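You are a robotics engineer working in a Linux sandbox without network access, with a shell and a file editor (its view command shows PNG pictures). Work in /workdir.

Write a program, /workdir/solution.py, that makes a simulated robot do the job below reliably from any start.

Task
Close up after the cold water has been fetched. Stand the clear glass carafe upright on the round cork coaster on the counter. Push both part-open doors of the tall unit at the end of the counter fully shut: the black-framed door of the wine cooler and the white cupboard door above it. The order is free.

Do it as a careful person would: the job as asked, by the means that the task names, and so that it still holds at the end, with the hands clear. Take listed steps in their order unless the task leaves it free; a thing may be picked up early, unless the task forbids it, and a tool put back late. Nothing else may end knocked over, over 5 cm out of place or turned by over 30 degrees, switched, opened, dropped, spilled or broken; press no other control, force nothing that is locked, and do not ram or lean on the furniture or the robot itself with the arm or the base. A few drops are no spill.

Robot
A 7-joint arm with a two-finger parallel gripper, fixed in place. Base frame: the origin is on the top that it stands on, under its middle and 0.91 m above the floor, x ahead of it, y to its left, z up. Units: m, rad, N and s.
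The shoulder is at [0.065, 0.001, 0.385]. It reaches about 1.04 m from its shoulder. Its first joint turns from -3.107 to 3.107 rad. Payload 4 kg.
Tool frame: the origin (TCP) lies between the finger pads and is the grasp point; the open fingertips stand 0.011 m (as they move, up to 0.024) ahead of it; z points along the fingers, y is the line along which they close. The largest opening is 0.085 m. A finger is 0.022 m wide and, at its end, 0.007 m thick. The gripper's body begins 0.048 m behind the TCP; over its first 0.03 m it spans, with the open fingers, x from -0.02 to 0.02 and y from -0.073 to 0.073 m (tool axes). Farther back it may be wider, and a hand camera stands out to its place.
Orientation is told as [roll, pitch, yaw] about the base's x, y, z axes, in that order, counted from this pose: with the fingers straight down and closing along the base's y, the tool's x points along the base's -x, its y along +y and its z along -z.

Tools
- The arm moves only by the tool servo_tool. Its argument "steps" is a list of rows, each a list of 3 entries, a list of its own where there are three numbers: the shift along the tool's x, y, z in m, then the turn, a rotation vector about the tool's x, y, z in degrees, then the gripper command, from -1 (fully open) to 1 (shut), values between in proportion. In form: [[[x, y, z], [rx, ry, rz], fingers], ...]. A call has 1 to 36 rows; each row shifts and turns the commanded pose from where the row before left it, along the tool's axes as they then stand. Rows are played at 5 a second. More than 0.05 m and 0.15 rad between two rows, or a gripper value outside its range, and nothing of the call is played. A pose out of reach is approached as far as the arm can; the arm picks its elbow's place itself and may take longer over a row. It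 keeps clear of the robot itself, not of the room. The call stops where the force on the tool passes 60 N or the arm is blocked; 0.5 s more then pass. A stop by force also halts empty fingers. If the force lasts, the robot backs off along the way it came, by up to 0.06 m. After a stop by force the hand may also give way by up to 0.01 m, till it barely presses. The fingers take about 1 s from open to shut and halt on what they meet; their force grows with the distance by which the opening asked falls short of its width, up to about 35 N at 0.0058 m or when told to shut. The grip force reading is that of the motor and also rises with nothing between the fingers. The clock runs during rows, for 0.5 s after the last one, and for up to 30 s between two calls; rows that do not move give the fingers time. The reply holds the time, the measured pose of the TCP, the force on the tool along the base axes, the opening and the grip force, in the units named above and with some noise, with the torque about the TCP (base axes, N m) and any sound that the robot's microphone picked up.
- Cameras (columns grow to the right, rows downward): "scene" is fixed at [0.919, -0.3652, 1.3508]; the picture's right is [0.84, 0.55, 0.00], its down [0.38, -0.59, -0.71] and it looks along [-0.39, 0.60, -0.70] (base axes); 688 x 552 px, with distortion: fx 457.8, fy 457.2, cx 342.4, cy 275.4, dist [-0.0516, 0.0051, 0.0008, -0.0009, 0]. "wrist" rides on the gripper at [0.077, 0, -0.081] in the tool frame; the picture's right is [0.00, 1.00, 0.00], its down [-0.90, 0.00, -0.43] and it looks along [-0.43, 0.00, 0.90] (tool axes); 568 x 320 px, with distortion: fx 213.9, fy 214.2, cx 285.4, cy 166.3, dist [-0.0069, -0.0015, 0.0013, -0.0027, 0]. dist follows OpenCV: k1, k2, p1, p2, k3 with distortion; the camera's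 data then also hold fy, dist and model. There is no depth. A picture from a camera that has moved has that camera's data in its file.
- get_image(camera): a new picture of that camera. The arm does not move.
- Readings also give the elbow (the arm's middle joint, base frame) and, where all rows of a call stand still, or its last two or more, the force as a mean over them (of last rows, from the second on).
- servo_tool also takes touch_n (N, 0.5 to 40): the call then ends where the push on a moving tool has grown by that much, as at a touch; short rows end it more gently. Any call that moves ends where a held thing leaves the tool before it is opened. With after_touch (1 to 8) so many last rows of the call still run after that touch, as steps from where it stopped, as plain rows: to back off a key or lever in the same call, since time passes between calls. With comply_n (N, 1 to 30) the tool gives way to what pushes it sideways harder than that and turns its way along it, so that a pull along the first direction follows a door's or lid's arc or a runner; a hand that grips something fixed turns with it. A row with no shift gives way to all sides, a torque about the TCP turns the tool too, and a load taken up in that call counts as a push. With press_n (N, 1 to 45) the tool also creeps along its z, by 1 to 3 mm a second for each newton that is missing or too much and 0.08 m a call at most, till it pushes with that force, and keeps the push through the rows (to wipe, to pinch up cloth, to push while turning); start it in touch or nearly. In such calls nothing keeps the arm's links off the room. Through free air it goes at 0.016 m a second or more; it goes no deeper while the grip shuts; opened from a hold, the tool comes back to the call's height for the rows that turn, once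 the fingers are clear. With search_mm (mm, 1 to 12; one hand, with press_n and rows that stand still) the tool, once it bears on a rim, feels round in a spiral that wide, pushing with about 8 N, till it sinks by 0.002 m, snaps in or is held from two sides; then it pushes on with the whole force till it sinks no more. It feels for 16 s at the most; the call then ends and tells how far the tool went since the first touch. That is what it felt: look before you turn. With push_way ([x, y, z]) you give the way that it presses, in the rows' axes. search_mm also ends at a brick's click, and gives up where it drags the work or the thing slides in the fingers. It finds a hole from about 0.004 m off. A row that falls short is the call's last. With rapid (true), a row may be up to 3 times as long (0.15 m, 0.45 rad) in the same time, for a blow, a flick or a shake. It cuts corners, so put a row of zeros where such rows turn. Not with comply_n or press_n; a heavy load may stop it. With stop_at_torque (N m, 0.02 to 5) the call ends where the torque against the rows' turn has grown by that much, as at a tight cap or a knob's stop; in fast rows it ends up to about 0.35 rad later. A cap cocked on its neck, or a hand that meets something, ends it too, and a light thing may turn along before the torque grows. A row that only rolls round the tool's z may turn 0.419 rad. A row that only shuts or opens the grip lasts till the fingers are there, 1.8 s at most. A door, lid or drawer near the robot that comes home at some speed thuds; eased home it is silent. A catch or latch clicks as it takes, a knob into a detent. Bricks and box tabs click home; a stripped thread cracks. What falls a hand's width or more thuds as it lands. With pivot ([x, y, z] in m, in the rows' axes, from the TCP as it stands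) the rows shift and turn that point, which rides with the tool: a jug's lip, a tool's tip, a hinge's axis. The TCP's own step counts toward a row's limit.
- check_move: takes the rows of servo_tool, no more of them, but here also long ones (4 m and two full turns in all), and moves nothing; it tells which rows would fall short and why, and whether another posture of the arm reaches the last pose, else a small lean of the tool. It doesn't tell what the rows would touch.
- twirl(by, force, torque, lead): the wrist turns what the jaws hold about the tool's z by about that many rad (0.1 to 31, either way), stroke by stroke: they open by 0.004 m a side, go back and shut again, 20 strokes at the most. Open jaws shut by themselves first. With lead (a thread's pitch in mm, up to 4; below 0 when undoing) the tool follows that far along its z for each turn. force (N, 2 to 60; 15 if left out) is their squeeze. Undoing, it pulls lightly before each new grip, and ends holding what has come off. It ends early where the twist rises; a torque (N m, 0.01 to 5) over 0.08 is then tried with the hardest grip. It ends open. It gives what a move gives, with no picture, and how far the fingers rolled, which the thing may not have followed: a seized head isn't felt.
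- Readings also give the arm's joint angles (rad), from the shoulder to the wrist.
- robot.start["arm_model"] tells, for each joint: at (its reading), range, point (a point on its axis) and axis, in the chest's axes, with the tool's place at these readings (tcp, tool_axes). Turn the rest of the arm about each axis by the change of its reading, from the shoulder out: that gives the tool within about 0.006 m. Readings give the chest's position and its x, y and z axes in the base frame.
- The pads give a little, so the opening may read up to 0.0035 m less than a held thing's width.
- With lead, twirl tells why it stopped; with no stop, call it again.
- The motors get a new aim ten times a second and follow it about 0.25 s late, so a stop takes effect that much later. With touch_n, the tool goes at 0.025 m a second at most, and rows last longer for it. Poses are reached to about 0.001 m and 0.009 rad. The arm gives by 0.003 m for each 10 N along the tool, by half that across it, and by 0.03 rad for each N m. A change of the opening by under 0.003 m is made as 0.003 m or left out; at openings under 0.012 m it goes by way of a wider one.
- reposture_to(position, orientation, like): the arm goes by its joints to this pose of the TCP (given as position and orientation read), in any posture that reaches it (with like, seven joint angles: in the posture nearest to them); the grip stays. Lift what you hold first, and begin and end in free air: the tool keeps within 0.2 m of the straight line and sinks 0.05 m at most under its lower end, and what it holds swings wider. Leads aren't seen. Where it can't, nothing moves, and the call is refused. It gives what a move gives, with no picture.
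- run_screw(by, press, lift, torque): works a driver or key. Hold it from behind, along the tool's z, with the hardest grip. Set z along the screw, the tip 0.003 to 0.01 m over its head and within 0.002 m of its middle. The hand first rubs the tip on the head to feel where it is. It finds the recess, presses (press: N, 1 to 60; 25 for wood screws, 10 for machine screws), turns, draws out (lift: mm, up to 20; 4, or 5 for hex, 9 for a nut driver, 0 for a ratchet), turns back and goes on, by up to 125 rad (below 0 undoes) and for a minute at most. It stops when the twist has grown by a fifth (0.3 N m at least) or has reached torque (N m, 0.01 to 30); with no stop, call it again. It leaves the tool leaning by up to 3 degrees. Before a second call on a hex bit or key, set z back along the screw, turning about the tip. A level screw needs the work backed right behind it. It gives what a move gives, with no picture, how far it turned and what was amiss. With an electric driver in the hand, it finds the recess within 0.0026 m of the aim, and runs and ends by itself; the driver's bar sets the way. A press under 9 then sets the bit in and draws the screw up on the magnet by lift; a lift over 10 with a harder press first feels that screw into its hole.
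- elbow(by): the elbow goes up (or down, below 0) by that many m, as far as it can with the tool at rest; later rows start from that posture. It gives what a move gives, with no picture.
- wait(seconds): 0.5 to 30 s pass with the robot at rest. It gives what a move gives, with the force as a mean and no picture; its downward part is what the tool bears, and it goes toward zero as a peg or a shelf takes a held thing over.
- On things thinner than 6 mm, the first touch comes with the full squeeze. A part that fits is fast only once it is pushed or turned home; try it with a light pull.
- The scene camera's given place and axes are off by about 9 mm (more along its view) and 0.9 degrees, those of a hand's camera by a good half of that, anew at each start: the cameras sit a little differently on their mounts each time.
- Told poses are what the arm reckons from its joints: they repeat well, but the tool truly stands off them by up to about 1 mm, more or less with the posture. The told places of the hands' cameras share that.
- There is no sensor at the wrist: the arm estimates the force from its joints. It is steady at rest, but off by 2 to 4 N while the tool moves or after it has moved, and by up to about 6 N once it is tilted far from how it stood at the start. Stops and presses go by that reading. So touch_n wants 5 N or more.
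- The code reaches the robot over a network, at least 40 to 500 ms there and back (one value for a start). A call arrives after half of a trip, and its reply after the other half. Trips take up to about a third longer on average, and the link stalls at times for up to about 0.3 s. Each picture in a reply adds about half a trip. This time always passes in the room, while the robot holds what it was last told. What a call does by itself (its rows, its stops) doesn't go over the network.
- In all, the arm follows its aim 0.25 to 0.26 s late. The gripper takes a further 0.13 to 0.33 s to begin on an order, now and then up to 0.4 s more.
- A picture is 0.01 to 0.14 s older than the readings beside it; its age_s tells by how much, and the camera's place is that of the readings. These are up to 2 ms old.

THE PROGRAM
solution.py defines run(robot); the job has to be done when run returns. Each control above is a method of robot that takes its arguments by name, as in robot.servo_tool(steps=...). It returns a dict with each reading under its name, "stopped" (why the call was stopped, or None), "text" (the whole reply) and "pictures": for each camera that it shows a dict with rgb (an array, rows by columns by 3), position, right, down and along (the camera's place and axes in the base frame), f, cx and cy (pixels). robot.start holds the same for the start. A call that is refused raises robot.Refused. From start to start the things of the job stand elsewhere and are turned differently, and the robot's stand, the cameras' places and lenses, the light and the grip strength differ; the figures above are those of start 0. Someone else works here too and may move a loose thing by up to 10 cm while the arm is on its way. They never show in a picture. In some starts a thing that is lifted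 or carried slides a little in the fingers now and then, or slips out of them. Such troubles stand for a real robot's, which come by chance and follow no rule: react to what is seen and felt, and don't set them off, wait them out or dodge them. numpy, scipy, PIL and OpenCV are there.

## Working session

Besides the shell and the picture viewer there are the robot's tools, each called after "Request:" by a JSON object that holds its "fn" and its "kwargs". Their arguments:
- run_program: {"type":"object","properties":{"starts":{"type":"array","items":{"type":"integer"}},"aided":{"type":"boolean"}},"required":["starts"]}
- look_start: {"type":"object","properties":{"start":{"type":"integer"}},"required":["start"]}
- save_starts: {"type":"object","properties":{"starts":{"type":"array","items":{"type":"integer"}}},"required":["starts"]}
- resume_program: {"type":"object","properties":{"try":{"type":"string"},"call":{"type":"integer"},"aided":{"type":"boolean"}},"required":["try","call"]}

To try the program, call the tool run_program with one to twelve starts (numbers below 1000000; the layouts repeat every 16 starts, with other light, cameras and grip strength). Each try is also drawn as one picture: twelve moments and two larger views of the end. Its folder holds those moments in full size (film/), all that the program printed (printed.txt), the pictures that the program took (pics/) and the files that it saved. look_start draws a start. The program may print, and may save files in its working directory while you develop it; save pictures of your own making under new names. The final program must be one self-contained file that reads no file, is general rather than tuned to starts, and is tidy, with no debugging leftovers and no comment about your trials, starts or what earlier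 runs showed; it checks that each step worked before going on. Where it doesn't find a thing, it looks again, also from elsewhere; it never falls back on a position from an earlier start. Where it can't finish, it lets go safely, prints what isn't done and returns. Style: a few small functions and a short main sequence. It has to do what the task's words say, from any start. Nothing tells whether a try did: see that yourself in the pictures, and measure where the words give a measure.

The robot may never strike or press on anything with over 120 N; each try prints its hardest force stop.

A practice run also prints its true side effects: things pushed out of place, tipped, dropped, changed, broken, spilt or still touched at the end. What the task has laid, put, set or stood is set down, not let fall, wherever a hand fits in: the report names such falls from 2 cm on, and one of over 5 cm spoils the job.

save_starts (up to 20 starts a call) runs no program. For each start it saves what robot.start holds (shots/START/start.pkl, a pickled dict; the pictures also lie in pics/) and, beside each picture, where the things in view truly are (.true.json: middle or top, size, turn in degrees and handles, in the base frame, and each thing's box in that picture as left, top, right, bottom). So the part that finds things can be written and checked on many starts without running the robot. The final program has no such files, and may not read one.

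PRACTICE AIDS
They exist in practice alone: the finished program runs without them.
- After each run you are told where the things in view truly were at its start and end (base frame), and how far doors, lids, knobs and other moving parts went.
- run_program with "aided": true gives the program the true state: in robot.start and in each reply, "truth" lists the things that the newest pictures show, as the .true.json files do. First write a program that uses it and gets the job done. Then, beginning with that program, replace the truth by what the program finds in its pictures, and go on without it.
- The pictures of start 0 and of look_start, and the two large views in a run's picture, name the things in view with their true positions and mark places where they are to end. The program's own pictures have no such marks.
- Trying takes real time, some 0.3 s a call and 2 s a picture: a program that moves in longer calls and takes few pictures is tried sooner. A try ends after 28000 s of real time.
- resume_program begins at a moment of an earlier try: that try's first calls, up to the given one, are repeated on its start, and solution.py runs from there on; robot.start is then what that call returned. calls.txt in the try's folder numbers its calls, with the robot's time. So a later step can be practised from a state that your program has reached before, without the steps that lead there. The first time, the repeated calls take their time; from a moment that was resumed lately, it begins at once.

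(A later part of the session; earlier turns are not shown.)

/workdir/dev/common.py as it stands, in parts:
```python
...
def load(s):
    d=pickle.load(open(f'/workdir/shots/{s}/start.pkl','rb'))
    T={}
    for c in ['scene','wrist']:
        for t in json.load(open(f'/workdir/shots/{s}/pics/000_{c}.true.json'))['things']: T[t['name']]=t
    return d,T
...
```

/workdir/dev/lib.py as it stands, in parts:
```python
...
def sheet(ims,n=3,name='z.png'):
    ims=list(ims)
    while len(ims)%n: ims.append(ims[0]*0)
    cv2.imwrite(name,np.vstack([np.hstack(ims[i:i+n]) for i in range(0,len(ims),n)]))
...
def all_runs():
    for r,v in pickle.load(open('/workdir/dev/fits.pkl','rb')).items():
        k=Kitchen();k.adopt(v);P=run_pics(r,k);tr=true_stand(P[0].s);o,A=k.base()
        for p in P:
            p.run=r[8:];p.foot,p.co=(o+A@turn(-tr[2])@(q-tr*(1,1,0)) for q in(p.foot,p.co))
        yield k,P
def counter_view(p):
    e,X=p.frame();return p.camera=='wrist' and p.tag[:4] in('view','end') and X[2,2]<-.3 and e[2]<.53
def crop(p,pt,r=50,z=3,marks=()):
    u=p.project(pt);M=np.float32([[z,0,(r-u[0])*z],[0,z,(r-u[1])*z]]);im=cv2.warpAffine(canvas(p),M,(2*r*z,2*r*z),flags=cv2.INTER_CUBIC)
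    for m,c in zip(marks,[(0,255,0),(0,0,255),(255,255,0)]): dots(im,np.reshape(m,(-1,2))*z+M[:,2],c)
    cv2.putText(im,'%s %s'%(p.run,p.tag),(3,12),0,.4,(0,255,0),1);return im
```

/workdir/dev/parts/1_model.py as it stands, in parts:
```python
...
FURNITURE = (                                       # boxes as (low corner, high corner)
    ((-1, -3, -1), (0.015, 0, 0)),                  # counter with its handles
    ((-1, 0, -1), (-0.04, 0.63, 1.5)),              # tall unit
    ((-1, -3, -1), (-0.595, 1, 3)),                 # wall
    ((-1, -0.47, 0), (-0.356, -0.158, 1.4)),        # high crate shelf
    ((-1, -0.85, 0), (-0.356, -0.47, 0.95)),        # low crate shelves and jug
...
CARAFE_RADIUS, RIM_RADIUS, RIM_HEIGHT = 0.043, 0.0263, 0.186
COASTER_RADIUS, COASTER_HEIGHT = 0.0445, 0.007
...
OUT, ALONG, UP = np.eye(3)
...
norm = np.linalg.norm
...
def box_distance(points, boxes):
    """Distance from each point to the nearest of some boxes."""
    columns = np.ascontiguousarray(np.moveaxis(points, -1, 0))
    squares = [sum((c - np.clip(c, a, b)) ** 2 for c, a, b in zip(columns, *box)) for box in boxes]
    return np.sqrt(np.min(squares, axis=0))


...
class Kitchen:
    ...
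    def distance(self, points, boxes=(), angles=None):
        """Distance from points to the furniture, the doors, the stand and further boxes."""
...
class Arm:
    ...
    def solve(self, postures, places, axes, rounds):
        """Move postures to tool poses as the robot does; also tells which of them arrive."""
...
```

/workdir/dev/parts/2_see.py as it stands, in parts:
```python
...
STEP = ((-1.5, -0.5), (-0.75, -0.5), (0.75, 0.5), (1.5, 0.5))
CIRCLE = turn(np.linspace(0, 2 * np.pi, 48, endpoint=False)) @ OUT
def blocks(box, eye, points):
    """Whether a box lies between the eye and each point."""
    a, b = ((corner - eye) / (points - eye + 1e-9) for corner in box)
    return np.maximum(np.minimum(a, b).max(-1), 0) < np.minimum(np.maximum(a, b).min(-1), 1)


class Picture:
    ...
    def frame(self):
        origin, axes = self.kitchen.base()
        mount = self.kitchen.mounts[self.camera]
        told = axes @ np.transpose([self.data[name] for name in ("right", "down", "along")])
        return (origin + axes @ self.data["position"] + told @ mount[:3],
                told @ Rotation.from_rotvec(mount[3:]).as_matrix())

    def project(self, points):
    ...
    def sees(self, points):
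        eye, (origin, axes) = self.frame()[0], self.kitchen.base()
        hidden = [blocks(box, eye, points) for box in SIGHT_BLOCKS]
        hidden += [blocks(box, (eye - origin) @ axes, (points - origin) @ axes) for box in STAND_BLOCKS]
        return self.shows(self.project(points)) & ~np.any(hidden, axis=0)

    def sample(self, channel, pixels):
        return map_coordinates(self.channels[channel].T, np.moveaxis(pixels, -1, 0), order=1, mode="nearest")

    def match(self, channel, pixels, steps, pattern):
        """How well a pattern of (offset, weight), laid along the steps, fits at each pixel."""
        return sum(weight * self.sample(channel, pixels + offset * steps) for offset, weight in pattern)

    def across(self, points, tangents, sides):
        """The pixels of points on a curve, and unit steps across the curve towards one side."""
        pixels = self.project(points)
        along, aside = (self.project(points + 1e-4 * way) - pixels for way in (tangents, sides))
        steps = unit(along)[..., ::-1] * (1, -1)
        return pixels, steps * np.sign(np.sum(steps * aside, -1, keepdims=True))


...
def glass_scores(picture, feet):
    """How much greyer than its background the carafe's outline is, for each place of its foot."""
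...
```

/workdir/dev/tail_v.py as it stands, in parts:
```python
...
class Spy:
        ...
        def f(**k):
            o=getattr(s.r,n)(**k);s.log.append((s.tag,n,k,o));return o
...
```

View /workdir/dev/z.png

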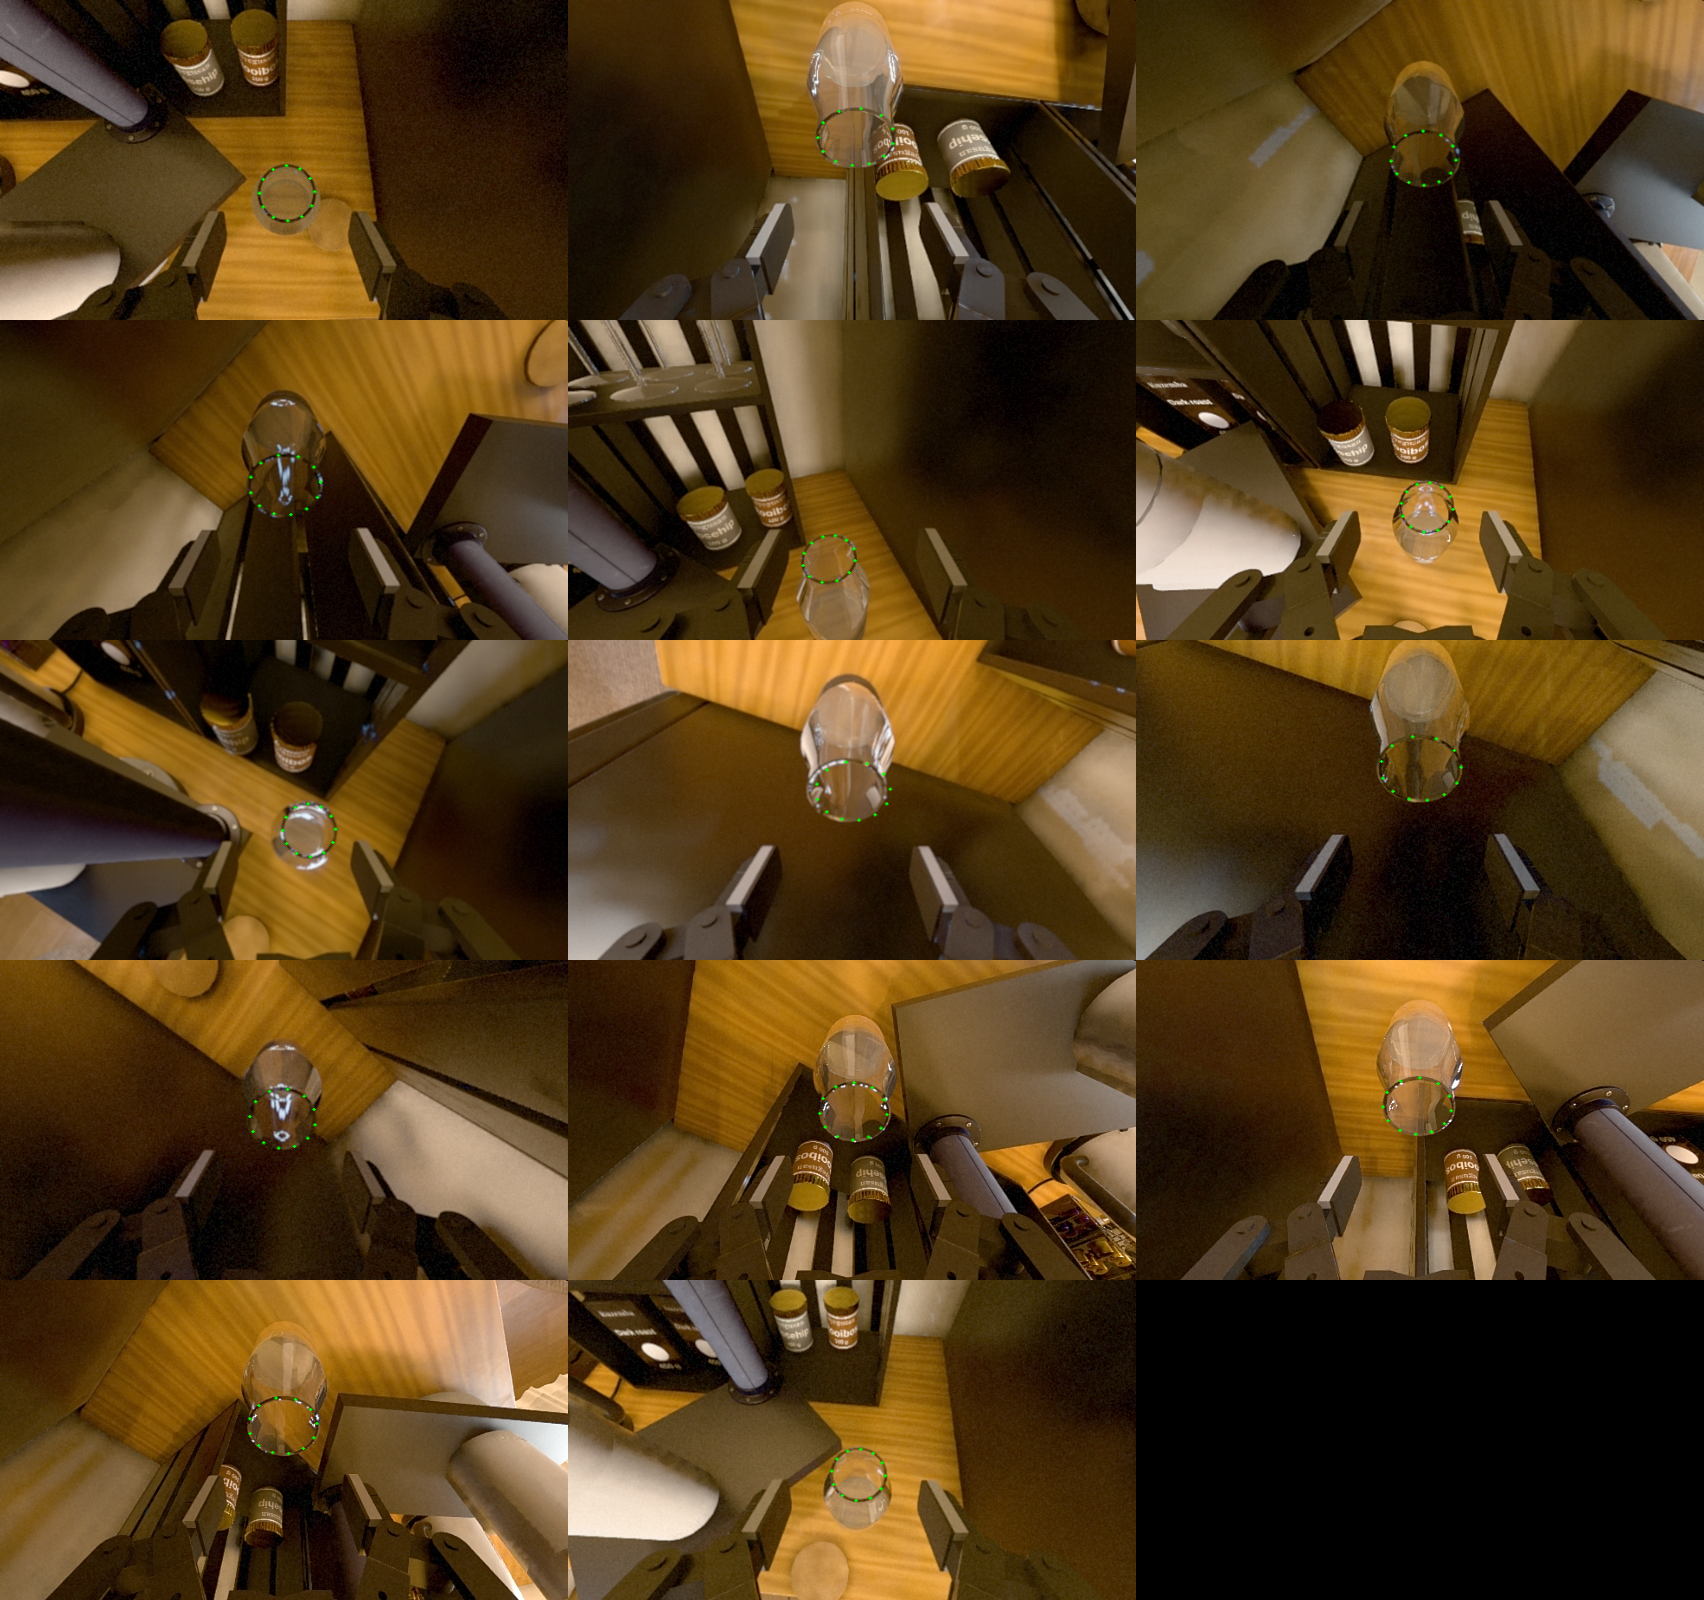

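```bash
cd /workdir/dev; rm -f z.png; 
cat > t_rim.py <<'E'
from lib import *
def rim_scores(p,C):
    w=1+.35/norm(p.frame()[0]-C[0])
    points = C[:, None] + RIM_RADIUS * CIRCLE
    pixels, steps = p.across(points, np.cross(UP, CIRCLE), CIRCLE);seen=p.sees(points);out=[]
    for ww,tau in((w,.03),(w,.06),(w*1.3,.06)):
        a,c,b=(p.sample('light',pixels+o*steps) for o in(-ww,0,ww));f=abs(c-np.median([a,b,c],axis=0))
        out.append((np.tanh(f/tau)*seen).sum(1)/(seen.sum(1)+6))
    out.append(out[1]+.5*glass_scores(p,C-RIM_HEIGHT*UP))
    return out
G=np.mgrid[-.024:.0241:.0012,-.024:.0241:.0012,0:1].reshape(3,-1).T;ims=[];R={}
for k,P in list(all_runs())[int(sys.argv[1])::2]:
    n=0
    for p in P:
        if p.camera!='wrist':continue
        t=p.tag
        if t=='down': n+=1;t+=str(n%2)
        if counter_view(p): t='low' if p.tag=='view1' else 'far' if p.frame()[0][0]>-.05 else 'near'
        if t not in('hover','down1','down0','grip','open','left','far','near') : continue
        rim=p.foot+RIM_HEIGHT*UP;o=[]
        for S in rim_scores(p,rim+G):
            b=S.argmax();d=norm(G-G[b],axis=1);o.append((norm(G[b])*1000,S[b],S[d>.01].max()))
        R.setdefault(t,[]).append((p.run,o))
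pickle.dump(R,open('r%s.pkl'%sys.argv[1],'wb'))
E
export OMP_NUM_THREADS=1; (python3 t_rim.py 0 & python3 t_rim.py 1; wait); cat > rep.py <<'E'
import pickle,numpy as np
np.set_printoptions(precision=2,suppress=True,linewidth=220)
A,B=(pickle.load(open('r%d.pkl'%i,'rb')) for i in(0,1))
for t in A:
    R=np.array([o for _,o in A[t]+B[t]]);print(t,len(R))
    for j in range(R.shape[1]): print('   err',np.percentile(R[:,j,0],[50,80,90,100]),'peak',np.percentile(R[:,j,1],[0,20,50]),'rival',np.percentile(R[:,j,2],[50,100]),'margin',np.percentile(R[:,j,1]-R[:,j,2],[0,20,50]))
E
python3 rep.py
```

```text
far 32
   err [ 3.6   8.26 17.69 33.94] peak [0.   0.24 0.33] rival [0.19 0.32] margin [0.   0.03 0.09]
   err [ 3.5   5.37 16.79 33.94] peak [0.   0.15 0.21] rival [0.13 0.23] margin [0.   0.02 0.05]
   err [ 3.14  8.23 17.69 33.94] peak [0.   0.2  0.27] rival [0.17 0.3 ] margin [0.   0.02 0.06]
   err [ 2.68  3.79  5.37 12.  ] peak [0.43 0.57 0.64] rival [0.49 0.66] margin [0.   0.04 0.11]
near 38
   err [ 1.2   2.12  4.14 24.74] peak [0.1  0.35 0.52] rival [0.21 0.36] margin [0.01 0.09 0.31]
   err [ 1.2   2.12  4.14 24.74] peak [0.05 0.25 0.37] rival [0.15 0.24] margin [0.01 0.06 0.25]
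   err [ 1.45  2.68  5.26 24.74] peak [0.09 0.28 0.44] rival [0.19 0.33] margin [0.   0.04 0.27]
   err [1.2  1.7  2.68 4.95] peak [0.3  0.62 0.75] rival [0.44 0.55] margin [0.02 0.13 0.31]
hover 14
   err [1.2 1.7 1.7 1.7] peak [0.41 0.53 0.59] rival [0.26 0.41] margin [0.12 0.25 0.32]
   err [1.2 1.7 1.7 1.7] peak [0.33 0.44 0.47] rival [0.19 0.32] margin [0.12 0.23 0.28]
   err [1.2  1.7  1.7  2.68] peak [0.35 0.42 0.5 ] rival [0.23 0.44] margin [0.09 0.17 0.27]
   err [1.2 1.7 1.7 1.7] peak [0.48 0.66 0.75] rival [0.37 0.54] margin [0.17 0.25 0.37]
down1 14
   err [1.2  1.2  1.55 2.68] peak [0.41 0.53 0.61] rival [0.28 0.35] margin [0.09 0.26 0.32]
   err [1.2  1.2  1.55 2.68] peak [0.33 0.44 0.52] rival [0.21 0.26] margin [0.08 0.24 0.31]
   err [1.2  1.4  1.7  2.68] peak [0.33 0.42 0.56] rival [0.24 0.32] margin [0.06 0.19 0.3 ]
   err [1.2  1.2  1.55 2.68] peak [0.57 0.72 0.79] rival [0.37 0.52] margin [0.23 0.31 0.42]
down0 14
   err [1.2  1.7  2.19 4.95] peak [0.44 0.47 0.6 ] rival [0.33 0.47] margin [0.08 0.14 0.25]
   err [1.2  1.7  2.19 4.95] peak [0.35 0.38 0.53] rival [0.24 0.38] margin [0.08 0.13 0.28]
   err [1.45 1.7  2.19 4.95] peak [0.36 0.45 0.52] rival [0.27 0.41] margin [0.05 0.16 0.26]
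   err [1.45 2.96 4.6  5.37] peak [0.46 0.53 0.69] rival [0.37 0.47] margin [0.07 0.21 0.34]
grip 14
   err [1.2  2.4  4.18 9.67] peak [0.42 0.47 0.6 ] rival [0.32 0.44] margin [0.04 0.15 0.26]
   err [1.2  1.98 4.18 9.67] peak [0.36 0.38 0.48] rival [0.23 0.37] margin [0.01 0.13 0.25]
   err [1.2  1.98 4.18 5.37] peak [0.37 0.42 0.53] rival [0.27 0.4 ] margin [0.03 0.12 0.25]
   err [1.45 3.   4.95 8.05] peak [0.39 0.53 0.68] rival [0.33 0.47] margin [0.   0.21 0.34]
open 14
   err [ 1.2   1.7   2.19 33.94] peak [0.   0.59 0.66] rival [0.31 0.37] margin [0.   0.27 0.36]
   err [ 1.2   1.4   2.19 33.94] peak [0.   0.54 0.57] rival [0.22 0.28] margin [0.   0.3  0.36]
   err [ 1.2   1.2   2.04 33.94] peak [0.   0.53 0.59] rival [0.27 0.34] margin [0.   0.24 0.31]
   err [1.2  1.98 2.6  4.95] peak [0.39 0.65 0.7 ] rival [0.35 0.45] margin [0.08 0.32 0.35]
left 14
   err [ 0.6   1.2   2.04 11.38] peak [0.36 0.59 0.74] rival [0.25 0.3 ] margin [0.09 0.36 0.47]
   err [ 1.2   1.2   2.04 11.38] peak [0.26 0.49 0.65] rival [0.18 0.22] margin [0.06 0.33 0.48]
   err [ 0.6   1.2   2.04 11.38] peak [0.32 0.52 0.67] rival [0.22 0.28] margin [0.04 0.33 0.46]
   err [ 0.6   1.2   2.04 11.38] peak [0.55 0.74 0.87] rival [0.4  0.52] margin [0.13 0.35 0.46]
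```

```bash
cd /workdir/dev; rm -f z.png; python3 - <<'E'
import sys;sys.path.insert(0,'.')
from lib import *
ims=[]
for k,P in all_runs():
    V=[p for p in P if counter_view(p) and p.tag!='view1']
    ims+=[crop(p,p.co,40) for p in V[:2]]
sheet(ims,8)
E
```

```text
(no output)
```

View /workdir/dev/z.png

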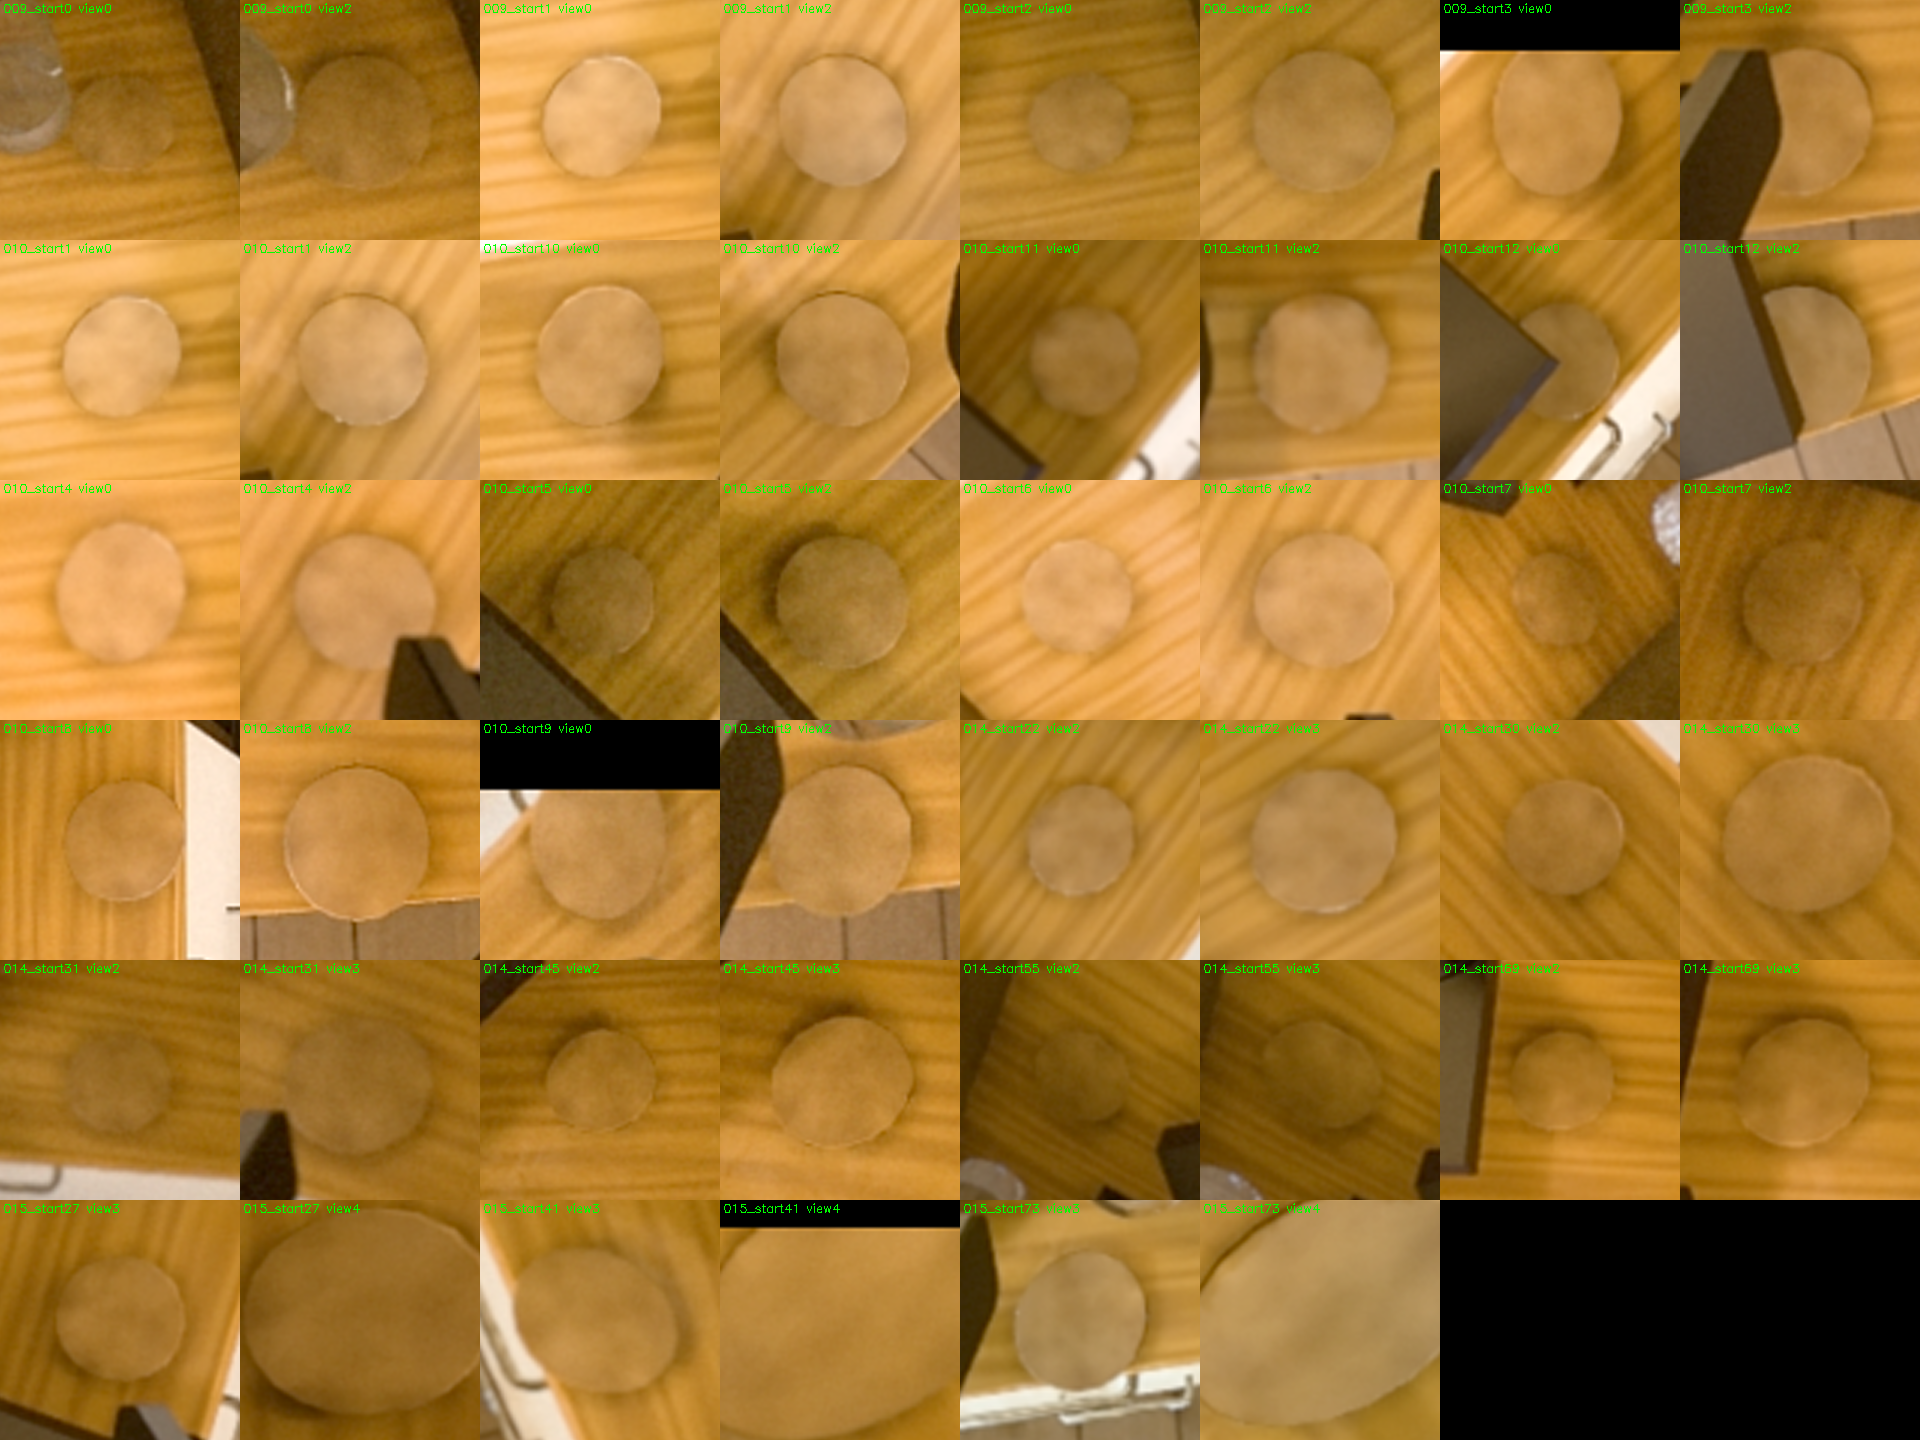

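```bash
cd /workdir/dev; rm -f z.png; cat > t_co0.py <<'E'
from lib import *
D=[];N=[];ims=[]
M=np.moveaxis(np.mgrid[-.5:.03:.002,-.4:0:.002,.007:.008],0,-1)[:,:,0]
for k,P in all_runs():
    for p in [p for p in P if counter_view(p) and p.tag!='view1'][:2]:
        rgb=cv2.GaussianBlur(np.float32(p.data['rgb']),(0,0),1.2)
        for i in range(3): p.channels[i]=np.sqrt(rgb[...,i]/255+.02)
        def diff(c):
            a,b=c+.037*CIRCLE,c+.055*CIRCLE;ok=p.sees(a)&p.sees(b)&(b[:,0]<-.01)&(norm(b-p.foot,axis=1)>.08)&(k.distance(b+.05*UP)>.02)
            return np.array([p.sample(i,p.project(a))-p.sample(i,p.project(b)) for i in range(3)]).T[ok],np.array([p.sample(i,p.project(a)) for i in range(3)]).T[ok]
        d,a=diff(p.co);D.append(d)
        if len(d): print(p.run,p.tag,a.mean(0),d.mean(0),d.std(0))
        if p.run in('014_start55','010_start7','009_start0','014_start45','010_start12','010_start9','014_start31') and p.frame()[0][0]>.05:
            px=p.project(M);r,g,b=(p.sample(i,px) for i in range(3));v=p.sees(M)
            n=lambda f,s:cv2.cvtColor(np.uint8(np.clip(128+(f-np.median(f[150:240,100:180]))/s*128,0,255)*v),8)
            ims+=[np.uint8(np.clip(np.dstack([b,g,r])*255,0,255)),n(.6*r-g+.5*b,.06),n(p.sample('grey',px),.15)]
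D=np.vstack(D);w=np.linalg.solve(np.cov(D.T),D.mean(0));print(w/abs(w[1]),(D@w).mean()/(D@w).std())
sheet(ims,9)
E
OMP_NUM_THREADS=1 python3 t_co0.py
```

```text
009_start0 view0 [0.713 0.557 0.278] [-0.017 -0.001  0.056] [0.023 0.021 0.032]
009_start0 view2 [0.707 0.553 0.276] [-0.019 -0.003  0.049] [0.026 0.023 0.031]
009_start1 view0 [0.939 0.776 0.559] [-0.002  0.024  0.106] [0.036 0.036 0.059]
009_start1 view2 [0.864 0.713 0.511] [-0.001  0.019  0.076] [0.03  0.032 0.054]
009_start2 view0 [0.742 0.603 0.355] [-0.013  0.004  0.082] [0.014 0.015 0.021]
009_start2 view2 [0.769 0.627 0.386] [-0.017 -0.001  0.071] [0.024 0.024 0.033]
009_start3 view0 [0.844 0.673 0.42 ] [0.033 0.045 0.125] [0.07  0.06  0.066]
009_start3 view2 [0.814 0.65  0.408] [-0.019  0.003  0.084] [0.017 0.019 0.022]
010_start1 view0 [0.937 0.774 0.556] [-0.003  0.023  0.103] [0.032 0.033 0.053]
010_start1 view2 [0.872 0.721 0.515] [-0.002  0.018  0.075] [0.033 0.035 0.058]
010_start10 view0 [0.869 0.708 0.484] [-0.002  0.015  0.09 ] [0.037 0.032 0.045]
010_start10 view2 [0.808 0.655 0.423] [-0.018 -0.002  0.063] [0.032 0.029 0.043]
010_start11 view0 [0.694 0.557 0.319] [0.026 0.037 0.109] [0.034 0.03  0.035]
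010_start11 view2 [0.797 0.649 0.434] [0.03  0.046 0.134] [0.051 0.043 0.061]
010_start12 view0 [0.696 0.564 0.33 ] [-0.06  -0.026  0.075] [0.022 0.019 0.026]
010_start12 view2 [0.757 0.628 0.432] [-0.036  0.007  0.134] [0.037 0.029 0.047]
010_start4 view0 [0.964 0.77  0.542] [0.004 0.028 0.112] [0.027 0.026 0.038]
010_start4 view2 [0.878 0.699 0.483] [-0.02   0.006  0.087] [0.03  0.03  0.041]
010_start5 view0 [0.659 0.534 0.277] [-0.012  0.005  0.076] [0.023 0.02  0.033]
010_start5 view2 [0.734 0.6   0.338] [-0.011  0.008  0.078] [0.043 0.04  0.036]
010_start6 view0 [0.932 0.757 0.539] [-0.01   0.011  0.077] [0.023 0.025 0.04 ]
010_start6 view2 [0.892 0.722 0.506] [-0.012  0.008  0.073] [0.023 0.023 0.026]
010_start7 view0 [0.736 0.567 0.27 ] [-0.003  0.01   0.058] [0.026 0.023 0.026]
010_start7 view2 [0.689 0.529 0.245] [-0.001  0.011  0.046] [0.032 0.029 0.024]
010_start8 view0 [0.832 0.65  0.384] [-0.019  0.     0.075] [0.02  0.021 0.025]
010_start8 view2 [0.836 0.656 0.403] [-0.019  0.003  0.08 ] [0.018 0.019 0.026]
010_start9 view0 [0.833 0.669 0.44 ] [0.003 0.018 0.07 ] [0.022 0.022 0.031]
010_start9 view2 [0.875 0.705 0.466] [0.009 0.03  0.102] [0.034 0.032 0.039]
014_start22 view2 [0.78  0.641 0.432] [-0.006  0.015  0.105] [0.018 0.018 0.027]
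014_start22 view3 [0.792 0.654 0.452] [-0.011  0.012  0.106] [0.027 0.027 0.041]
014_start30 view2 [0.741 0.581 0.32 ] [-0.004  0.012  0.092] [0.029 0.028 0.033]
014_start30 view3 [0.766 0.603 0.345] [-0.006  0.01   0.084] [0.031 0.028 0.03 ]
014_start31 view2 [0.693 0.544 0.275] [-0.016 -0.003  0.046] [0.016 0.017 0.022]
014_start31 view3 [0.693 0.545 0.29 ] [-0.018 -0.005  0.046] [0.021 0.021 0.028]
014_start45 view2 [0.744 0.579 0.282] [0.001 0.009 0.047] [0.059 0.053 0.044]
014_start45 view3 [0.794 0.622 0.333] [0.003 0.012 0.054] [0.072 0.064 0.062]
014_start55 view2 [0.589 0.461 0.182] [0.001 0.009 0.023] [0.018 0.017 0.016]
014_start55 view3 [0.608 0.478 0.188] [0.006 0.014 0.029] [0.02  0.019 0.02 ]
014_start69 view2 [0.76  0.589 0.282] [-0.009  0.005  0.054] [0.027 0.024 0.027]
014_start69 view3 [0.755 0.586 0.289] [-0.003  0.01   0.055] [0.028 0.025 0.031]
015_start27 view3 [0.741 0.582 0.316] [0.02  0.029 0.08 ] [0.054 0.047 0.049]
015_start27 view4 [0.688 0.54  0.279] [0.02  0.028 0.064] [0.058 0.05  0.043]
015_start41 view3 [0.78  0.626 0.365] [0.002 0.015 0.07 ] [0.019 0.017 0.034]
015_start41 view4 [0.782 0.629 0.361] [0.004 0.017 0.073] [0.019 0.016 0.033]
015_start73 view3 [0.786 0.668 0.466] [-0.006  0.019  0.093] [0.041 0.043 0.058]
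015_start73 view4 [0.79  0.677 0.476] [-0.001  0.025  0.123] [0.035 0.035 0.042]
[-1.163  1.     0.293] 2.3717032732128303
```

View /workdir/dev/z.png

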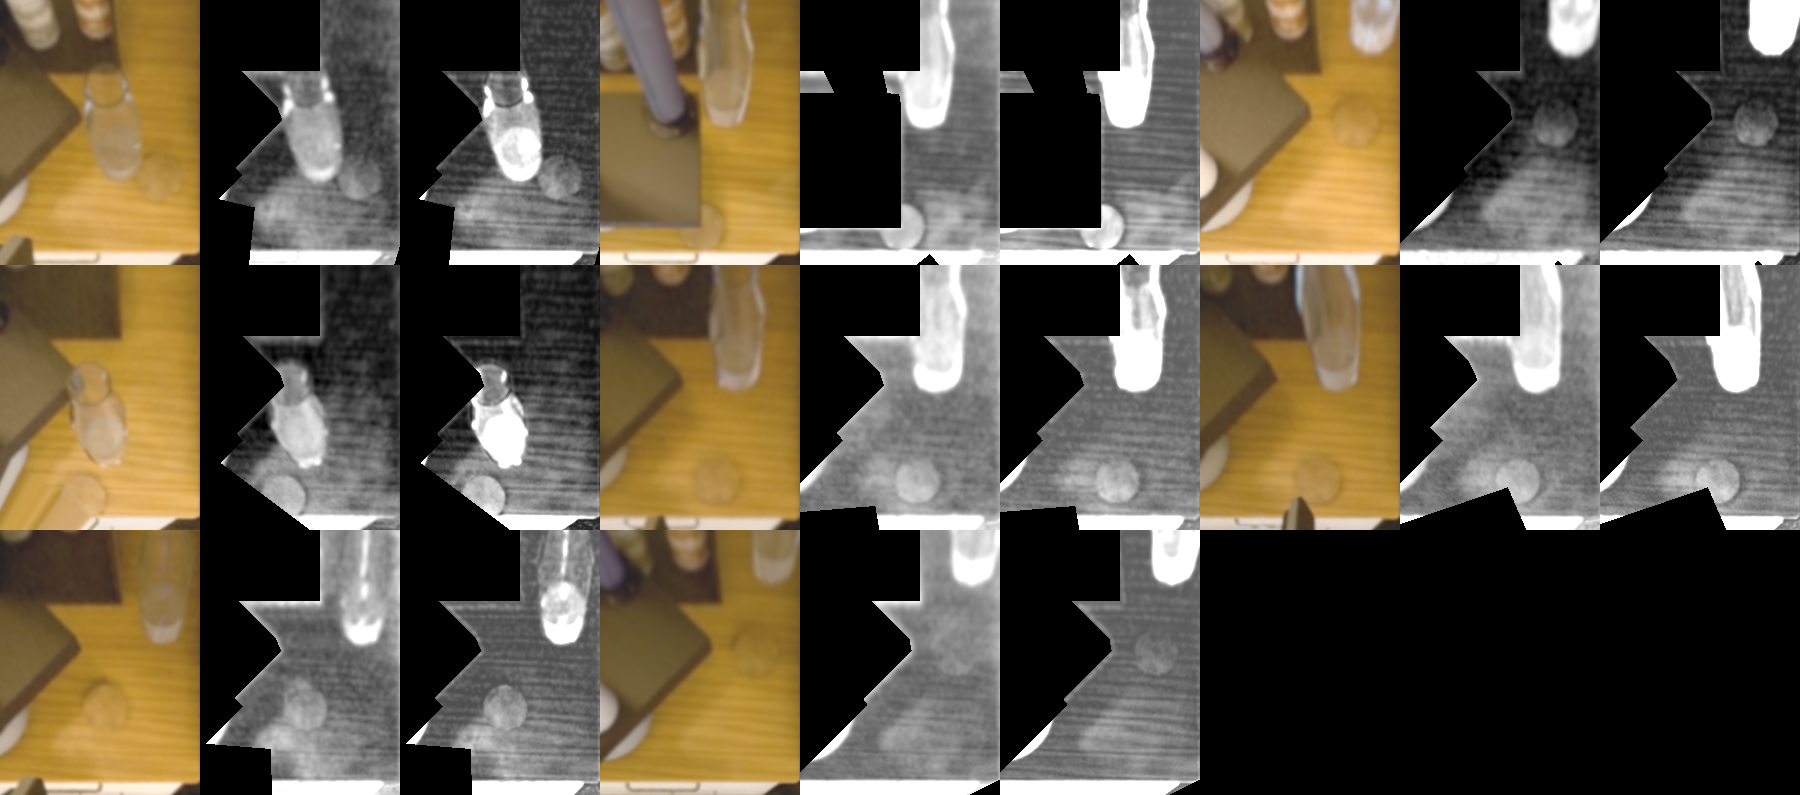

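```bash
cd /workdir/dev; cat > t_co.py <<'E'
from lib import *
def co_scores(p,C,foot):
    points = C[:, None] + COASTER_RADIUS * CIRCLE
    pixels, steps = p.across(points, np.cross(UP, CIRCLE), -CIRCLE)
    seen=p.sees(points)&(points[...,0]<-.006)&~blocks((foot-.047,foot+(.047,.047,.19)),p.frame()[0],points);out=[]
    for ch,w,tau in(('grey',1.5,.02),('grey',2,.03),('pale',1.5,.015),('pale',2,.02),('pale',2,.01)):
        out.append((np.tanh(p.match(ch,pixels,w*steps,STEP)/tau)*seen).sum(1)/(seen.sum(1)+16))
    return out
G=np.mgrid[-.56:-.02:.003,-.45:-.03:.003,0.007:1].reshape(3,-1).T;R={}
for k,P in list(all_runs())[int(sys.argv[1])::2]:
    F=G[box_distance(G+.07*UP,FURNITURE)>.033]
    for p in P:
        if not counter_view(p) or p.tag=='view1': continue
        r,g,b=cv2.split(cv2.GaussianBlur(np.float32(p.data['rgb']),(0,0),.8));p.channels['pale']=(g+.4*b+20)/(r+25)
        t='end' if p.tag=='end' else 'far' if p.frame()[0][0]>-.05 else 'near';o=[];d=norm(F-p.co,axis=1)
        for S in co_scores(p,F,p.foot):
            b=S.argmax();o.append((d[b]*1000,S[d<.008].max(),S[d>.03].max()))
        R.setdefault(t,[]).append((p.run,o))
        if t!='end' and o[3][1]-o[3][2]<.25: print(p.run,p.tag,np.round(o[1],2),np.round(o[3],2),F[np.argmax(S*(d>.03))])
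pickle.dump(R,open('r%s.pkl'%sys.argv[1],'wb'))
E
export OMP_NUM_THREADS=1; (python3 t_co.py 0 & python3 t_co.py 1; wait); python3 rep.py
```

```text
009_start3 view0 [2.18 0.68 0.51] [2.18 0.68 0.51] [-0.389 -0.111  0.007]
009_start3 view2 [0.99 0.5  0.33] [0.99 0.5  0.39] [-0.239 -0.294  0.007]
009_start3 view [170.94   0.     0.38] [177.87   0.     0.42] [-0.233 -0.288  0.007]
009_start3 view [2.18 0.72 0.48] [2.18 0.72 0.48] [-0.101 -0.399  0.007]
010_start10 view0 [3.1  0.74 0.51] [3.1  0.74 0.51] [-0.098 -0.399  0.007]
010_start12 view0 [0.9  0.64 0.47] [3.11 0.66 0.48] [-0.083 -0.225  0.007]
010_start12 view2 [3.9  0.58 0.37] [2.1  0.58 0.34] [-0.026 -0.102  0.007]
010_start7 view0 [3.18 0.63 0.55] [2.25 0.68 0.55] [-0.422 -0.066  0.007]
010_start7 view2 [3.18 0.62 0.47] [3.18 0.66 0.51] [-0.236 -0.225  0.007]
010_start7 view [2.25 0.64 0.48] [3.18 0.69 0.52] [-0.242 -0.228  0.007]
010_start9 view0 [2.22 0.6  0.34] [2.22 0.59 0.36] [-0.125 -0.18   0.007]
010_start9 view2 [2.22 0.53 0.32] [0.8  0.53 0.37] [-0.281 -0.33   0.007]
010_start9 view [211.45   0.18   0.36] [241.55   0.19   0.38] [-0.263 -0.315  0.007]
014_start30 view2 [2.58 0.74 0.51] [2.58 0.74 0.51] [-0.098 -0.396  0.007]
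014_start30 view3 [2.58 0.74 0.49] [2.58 0.74 0.49] [-0.098 -0.396  0.007]
014_start45 view2 [2.07 0.57 0.44] [2.07 0.58 0.45] [-0.266 -0.273  0.007]
014_start45 view3 [2.1  0.61 0.41] [2.1  0.6  0.42] [-0.068 -0.252  0.007]
014_start69 view2 [3.02 0.59 0.47] [3.02 0.66 0.46] [-0.317 -0.057  0.007]
015_start41 view3 [2.23 0.61 0.46] [2.23 0.63 0.46] [-0.113 -0.39   0.007]
015_start41 view4 [4.53 0.55 0.45] [4.53 0.54 0.45] [-0.104 -0.399  0.007]
015_start73 view3 [3.52 0.57 0.44] [3.52 0.57 0.51] [-0.257 -0.045  0.007]
015_start73 view4 [0.67 0.66 0.48] [0.67 0.66 0.48] [-0.095 -0.408  0.007]
009_start0 view0 [3.53 0.6  0.43] [3.53 0.65 0.44] [-0.086 -0.246  0.007]
009_start0 view [2.98 0.59 0.33] [2.98 0.59 0.36] [-0.164 -0.354  0.007]
010_start11 view0 [2.29 0.74 0.48] [2.29 0.73 0.48] [-0.08  -0.12   0.007]
010_start11 view [1.39 0.54 0.42] [1.39 0.54 0.49] [-0.083 -0.216  0.007]
010_start4 view2 [2.61 0.65 0.4 ] [2.61 0.65 0.41] [-0.194 -0.207  0.007]
010_start4 view [0.76 0.6  0.44] [0.76 0.6  0.44] [-0.047 -0.351  0.007]
010_start6 view0 [3.45 0.74 0.54] [3.45 0.74 0.54] [-0.398 -0.084  0.007]
010_start6 view2 [1.84 0.73 0.48] [1.84 0.73 0.48] [-0.101 -0.396  0.007]
010_start8 view0 [2.76 0.68 0.49] [2.76 0.68 0.49] [-0.281 -0.21   0.007]
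010_start8 view [2.76 0.53 0.4 ] [2.76 0.53 0.41] [-0.044 -0.309  0.007]
010_start8 view [304.38   0.38   0.45] [304.38   0.38   0.45] [-0.098 -0.408  0.007]
014_start22 view2 [2.13 0.75 0.52] [2.13 0.75 0.51] [-0.098 -0.399  0.007]
014_start31 view2 [1.99 0.63 0.51] [1.99 0.64 0.51] [-0.086 -0.408  0.007]
014_start31 view3 [1.99 0.64 0.51] [1.99 0.63 0.51] [-0.098 -0.396  0.007]
014_start55 view2 [168.58   0.38   0.52] [1.71 0.57 0.52] [-0.425 -0.063  0.007]
014_start55 view3 [168.58   0.45   0.51] [1.71 0.61 0.5 ] [-0.425 -0.063  0.007]
far 32
   err [  2.58   3.45   3.53 304.59] peak [0.46 0.62 0.68] rival [0.48 0.54] margin [-0.03  0.18  0.22]
   err [  2.67   3.52   4.53 168.58] peak [0.38 0.6  0.67] rival [0.48 0.55] margin [-0.13  0.13  0.2 ]
   err [2.34 3.26 3.49 4.53] peak [0.52 0.63 0.69] rival [0.48 0.54] margin [0.07 0.16 0.24]
   err [2.34 3.39 3.52 4.53] peak [0.54 0.62 0.68] rival [0.48 0.55] margin [0.05 0.13 0.2 ]
   err [3.06 3.58 4.47 4.7 ] peak [0.59 0.67 0.72] rival [0.5  0.57] margin [0.03 0.18 0.2 ]
near 28
   err [  2.22   3.1   54.95 304.38] peak [0.   0.53 0.68] rival [0.4  0.49] margin [-0.35  0.15  0.26]
   err [  2.26   3.99  55.06 304.38] peak [0.   0.53 0.65] rival [0.39 0.48] margin [-0.38  0.15  0.25]
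   err [  2.27   3.7   57.03 304.38] peak [0.   0.53 0.68] rival [0.4 0.5] margin [-0.37  0.15  0.26]
   err [  2.27   4.05  57.14 304.38] peak [0.   0.53 0.67] rival [0.41 0.52] margin [-0.42  0.13  0.24]
   err [  2.55   4.07  55.63 304.38] peak [0.   0.54 0.69] rival [0.45 0.55] margin [-0.46  0.11  0.23]
end 10
   err [155.76 228.61 267.39 286.64] peak [0.   0.   0.04] rival [0.41 0.46] margin [-0.45 -0.43 -0.35]
   err [155.76 228.61 266.77 280.38] peak [0.   0.   0.07] rival [0.38 0.48] margin [-0.48 -0.38 -0.31]
   err [161.46 228.61 267.39 286.64] peak [0.   0.   0.04] rival [0.39 0.48] margin [-0.48 -0.39 -0.34]
   err [169.14 231.64 282.28 299.37] peak [0.  0.  0.1] rival [0.41 0.48] margin [-0.48 -0.39 -0.29]
   err [134.55 164.07 176.38 280.38] peak [0.   0.   0.12] rival [0.47 0.56] margin [-0.56 -0.43 -0.34]
```

```bash
cd /workdir/dev; cat > t_co.py <<'E'
from lib import *
S1=((-3,-.5),(-1.5,-.5),(1.5,.5),(3,.5));S2=((-6,.33),(-2.6,-.5),(-1.4,-.5),(1.4,.5),(2.6,.5),(6,-.33))
def co_scores(p,C,foot):
    points = C[:, None] + COASTER_RADIUS * CIRCLE
    pixels, steps = p.across(points, np.cross(UP, CIRCLE), -CIRCLE)
    seen=p.sees(points)&(points[...,0]<-.006)&~blocks((foot-.047,foot+(.047,.047,.19)),p.frame()[0],points);out=[]
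    pale=np.maximum(*(p.sample('pale',pixels+o*steps) for o in(-3,3)));wooden=pale<np.percentile(pale[seen],25)+.15
    for pat,tau,off in((S1,.015,0),(S1,.02,.01),(S2,.015,0),(S2,.01,0),(S2,.015,.005)):
        out.append((np.tanh((p.match('pale',pixels,steps,pat)-off)/tau)*seen*wooden).sum(1)/(np.maximum(seen.sum(1),24)+4))
    return out
G=np.mgrid[-.56:-.02:.003,-.45:-.03:.003,0.007:1].reshape(3,-1).T;R={}
for k,P in list(all_runs())[int(sys.argv[1])::2]:
    F=G[box_distance(G+.07*UP,FURNITURE)>.033]
    for p in P:
        if not counter_view(p) or p.tag=='view1': continue
        r,g,b=cv2.split(cv2.GaussianBlur(np.float32(p.data['rgb']),(0,0),.8));p.channels['pale']=(g+.4*b+20)/(r+25)
        t='end' if p.tag=='end' else 'far' if p.frame()[0][0]>-.05 else 'near';o=[];d=norm(F-p.co,axis=1);SS=co_scores(p,F,p.foot)
        for S in SS:
            b=S.argmax();o.append((d[b]*1000,S[d<.008].max(),S[d>.03].max()))
        R.setdefault(t,[]).append((p.run,o))
        if t!='end' and o[1][1]-o[1][2]<.35: print(p.run,p.tag,np.round(o[1],2),np.round(o[3],2),F[np.argmax(SS[1]*(d>.03))])
pickle.dump(R,open('r%s.pkl'%sys.argv[1],'wb'))
E
export OMP_NUM_THREADS=1; (python3 t_co.py 0 & python3 t_co.py 1; wait); python3 rep.py
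```

```text
010_start1 view2 [5.2  0.55 0.29] [4.06 0.53 0.47] [-0.044 -0.309  0.007]
010_start11 view [1.39 0.66 0.5 ] [1.39 0.65 0.58] [-0.083 -0.216  0.007]
010_start8 view [5.24 0.35 0.32] [293.58   0.36   0.51] [-0.239 -0.285  0.007]
014_start22 view2 [7.5  0.58 0.34] [2.39 0.57 0.53] [-0.335 -0.087  0.007]
014_start22 view3 [4.5  0.43 0.34] [172.36   0.36   0.51] [-0.329 -0.072  0.007]
014_start31 view2 [1.99 0.64 0.36] [1.99 0.77 0.64] [-0.284 -0.117  0.007]
014_start31 view3 [1.99 0.68 0.39] [1.99 0.81 0.51] [-0.287 -0.291  0.007]
014_start55 view2 [169.07   0.49   0.53] [1.71 0.68 0.54] [-0.425 -0.06   0.007]
014_start55 view3 [1.71 0.58 0.51] [1.71 0.76 0.64] [-0.422 -0.06   0.007]
009_start1 view0 [7.31 0.71 0.36] [1.05 0.67 0.58] [-0.161 -0.042  0.007]
009_start3 view2 [0.99 0.57 0.34] [0.99 0.57 0.41] [-0.233 -0.288  0.007]
009_start3 view [177.87   0.     0.4 ] [379.57   0.     0.43] [-0.239 -0.294  0.007]
010_start12 view2 [5.1  0.35 0.29] [94.47  0.23  0.52] [-0.026 -0.102  0.007]
010_start7 view0 [2.25 0.74 0.47] [1.07 0.78 0.6 ] [-0.278 -0.213  0.007]
010_start7 view2 [3.18 0.72 0.57] [3.18 0.8  0.55] [-0.236 -0.225  0.007]
010_start7 view [3.18 0.75 0.62] [3.18 0.88 0.54] [-0.242 -0.228  0.007]
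010_start9 view2 [0.8  0.64 0.32] [0.8  0.64 0.46] [-0.236 -0.291  0.007]
010_start9 view [241.55   0.13   0.34] [521.74   0.11   0.51] [-0.263 -0.315  0.007]
014_start45 view2 [2.07 0.55 0.34] [2.07 0.66 0.59] [-0.263 -0.276  0.007]
014_start45 view3 [2.1  0.61 0.39] [2.1  0.73 0.46] [-0.068 -0.252  0.007]
015_start73 view3 [293.43   0.15   0.43] [293.43   0.04   0.57] [-0.257 -0.042  0.007]
015_start73 view4 [5.53 0.23 0.23] [478.4    0.11   0.45] [-0.116 -0.387  0.007]
far 32
   err [  2.67   4.67   7.48 293.43] peak [0.35 0.77 0.86] rival [0.55 0.67] margin [-0.31  0.21  0.3 ]
   err [  2.27   4.53   7.13 293.43] peak [0.15 0.58 0.74] rival [0.36 0.53] margin [-0.28  0.23  0.4 ]
   err [  2.27   3.08   4.42 346.82] peak [0.05 0.66 0.75] rival [0.49 0.58] margin [-0.47  0.12  0.29]
   err [  2.34   3.52   4.85 478.4 ] peak [0.04 0.69 0.79] rival [0.54 0.65] margin [-0.53  0.13  0.28]
   err [  2.2    2.96   4.42 346.82] peak [0.03 0.57 0.68] rival [0.39 0.49] margin [-0.36  0.13  0.32]
near 28
   err [  3.18   6.59 119.46 365.36] peak [0.   0.62 0.78] rival [0.52 0.7 ] margin [-0.56  0.07  0.26]
   err [  2.87   5.1    5.29 241.55] peak [0.   0.6  0.71] rival [0.32 0.62] margin [-0.4   0.15  0.4 ]
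   err [  2.87   5.15 154.21 521.74] peak [0.   0.58 0.75] rival [0.45 0.54] margin [-0.39  0.12  0.28]
   err [  2.87   4.86 154.21 521.74] peak [0.   0.59 0.76] rival [0.51 0.58] margin [-0.43  0.08  0.27]
   err [  2.8    5.15  32.12 521.74] peak [0.   0.54 0.71] rival [0.32 0.44] margin [-0.25  0.2   0.37]
end 10
   err [127.52 172.82 212.56 248.55] peak [0.   0.   0.07] rival [0.56 0.65] margin [-0.65 -0.52 -0.46]
   err [171.58 217.38 240.48 295.13] peak [0.   0.   0.04] rival [0.33 0.43] margin [-0.34 -0.34 -0.27]
   err [123.99 264.49 343.02 478.12] peak [0. 0. 0.] rival [0.42 0.55] margin [-0.55 -0.48 -0.41]
   err [119.06 173.33 271.56 478.12] peak [0. 0. 0.] rival [0.46 0.65] margin [-0.65 -0.57 -0.46]
   err [ 95.09 138.93 236.11 263.05] peak [0. 0. 0.] rival [0.29 0.39] margin [-0.39 -0.37 -0.29]
```

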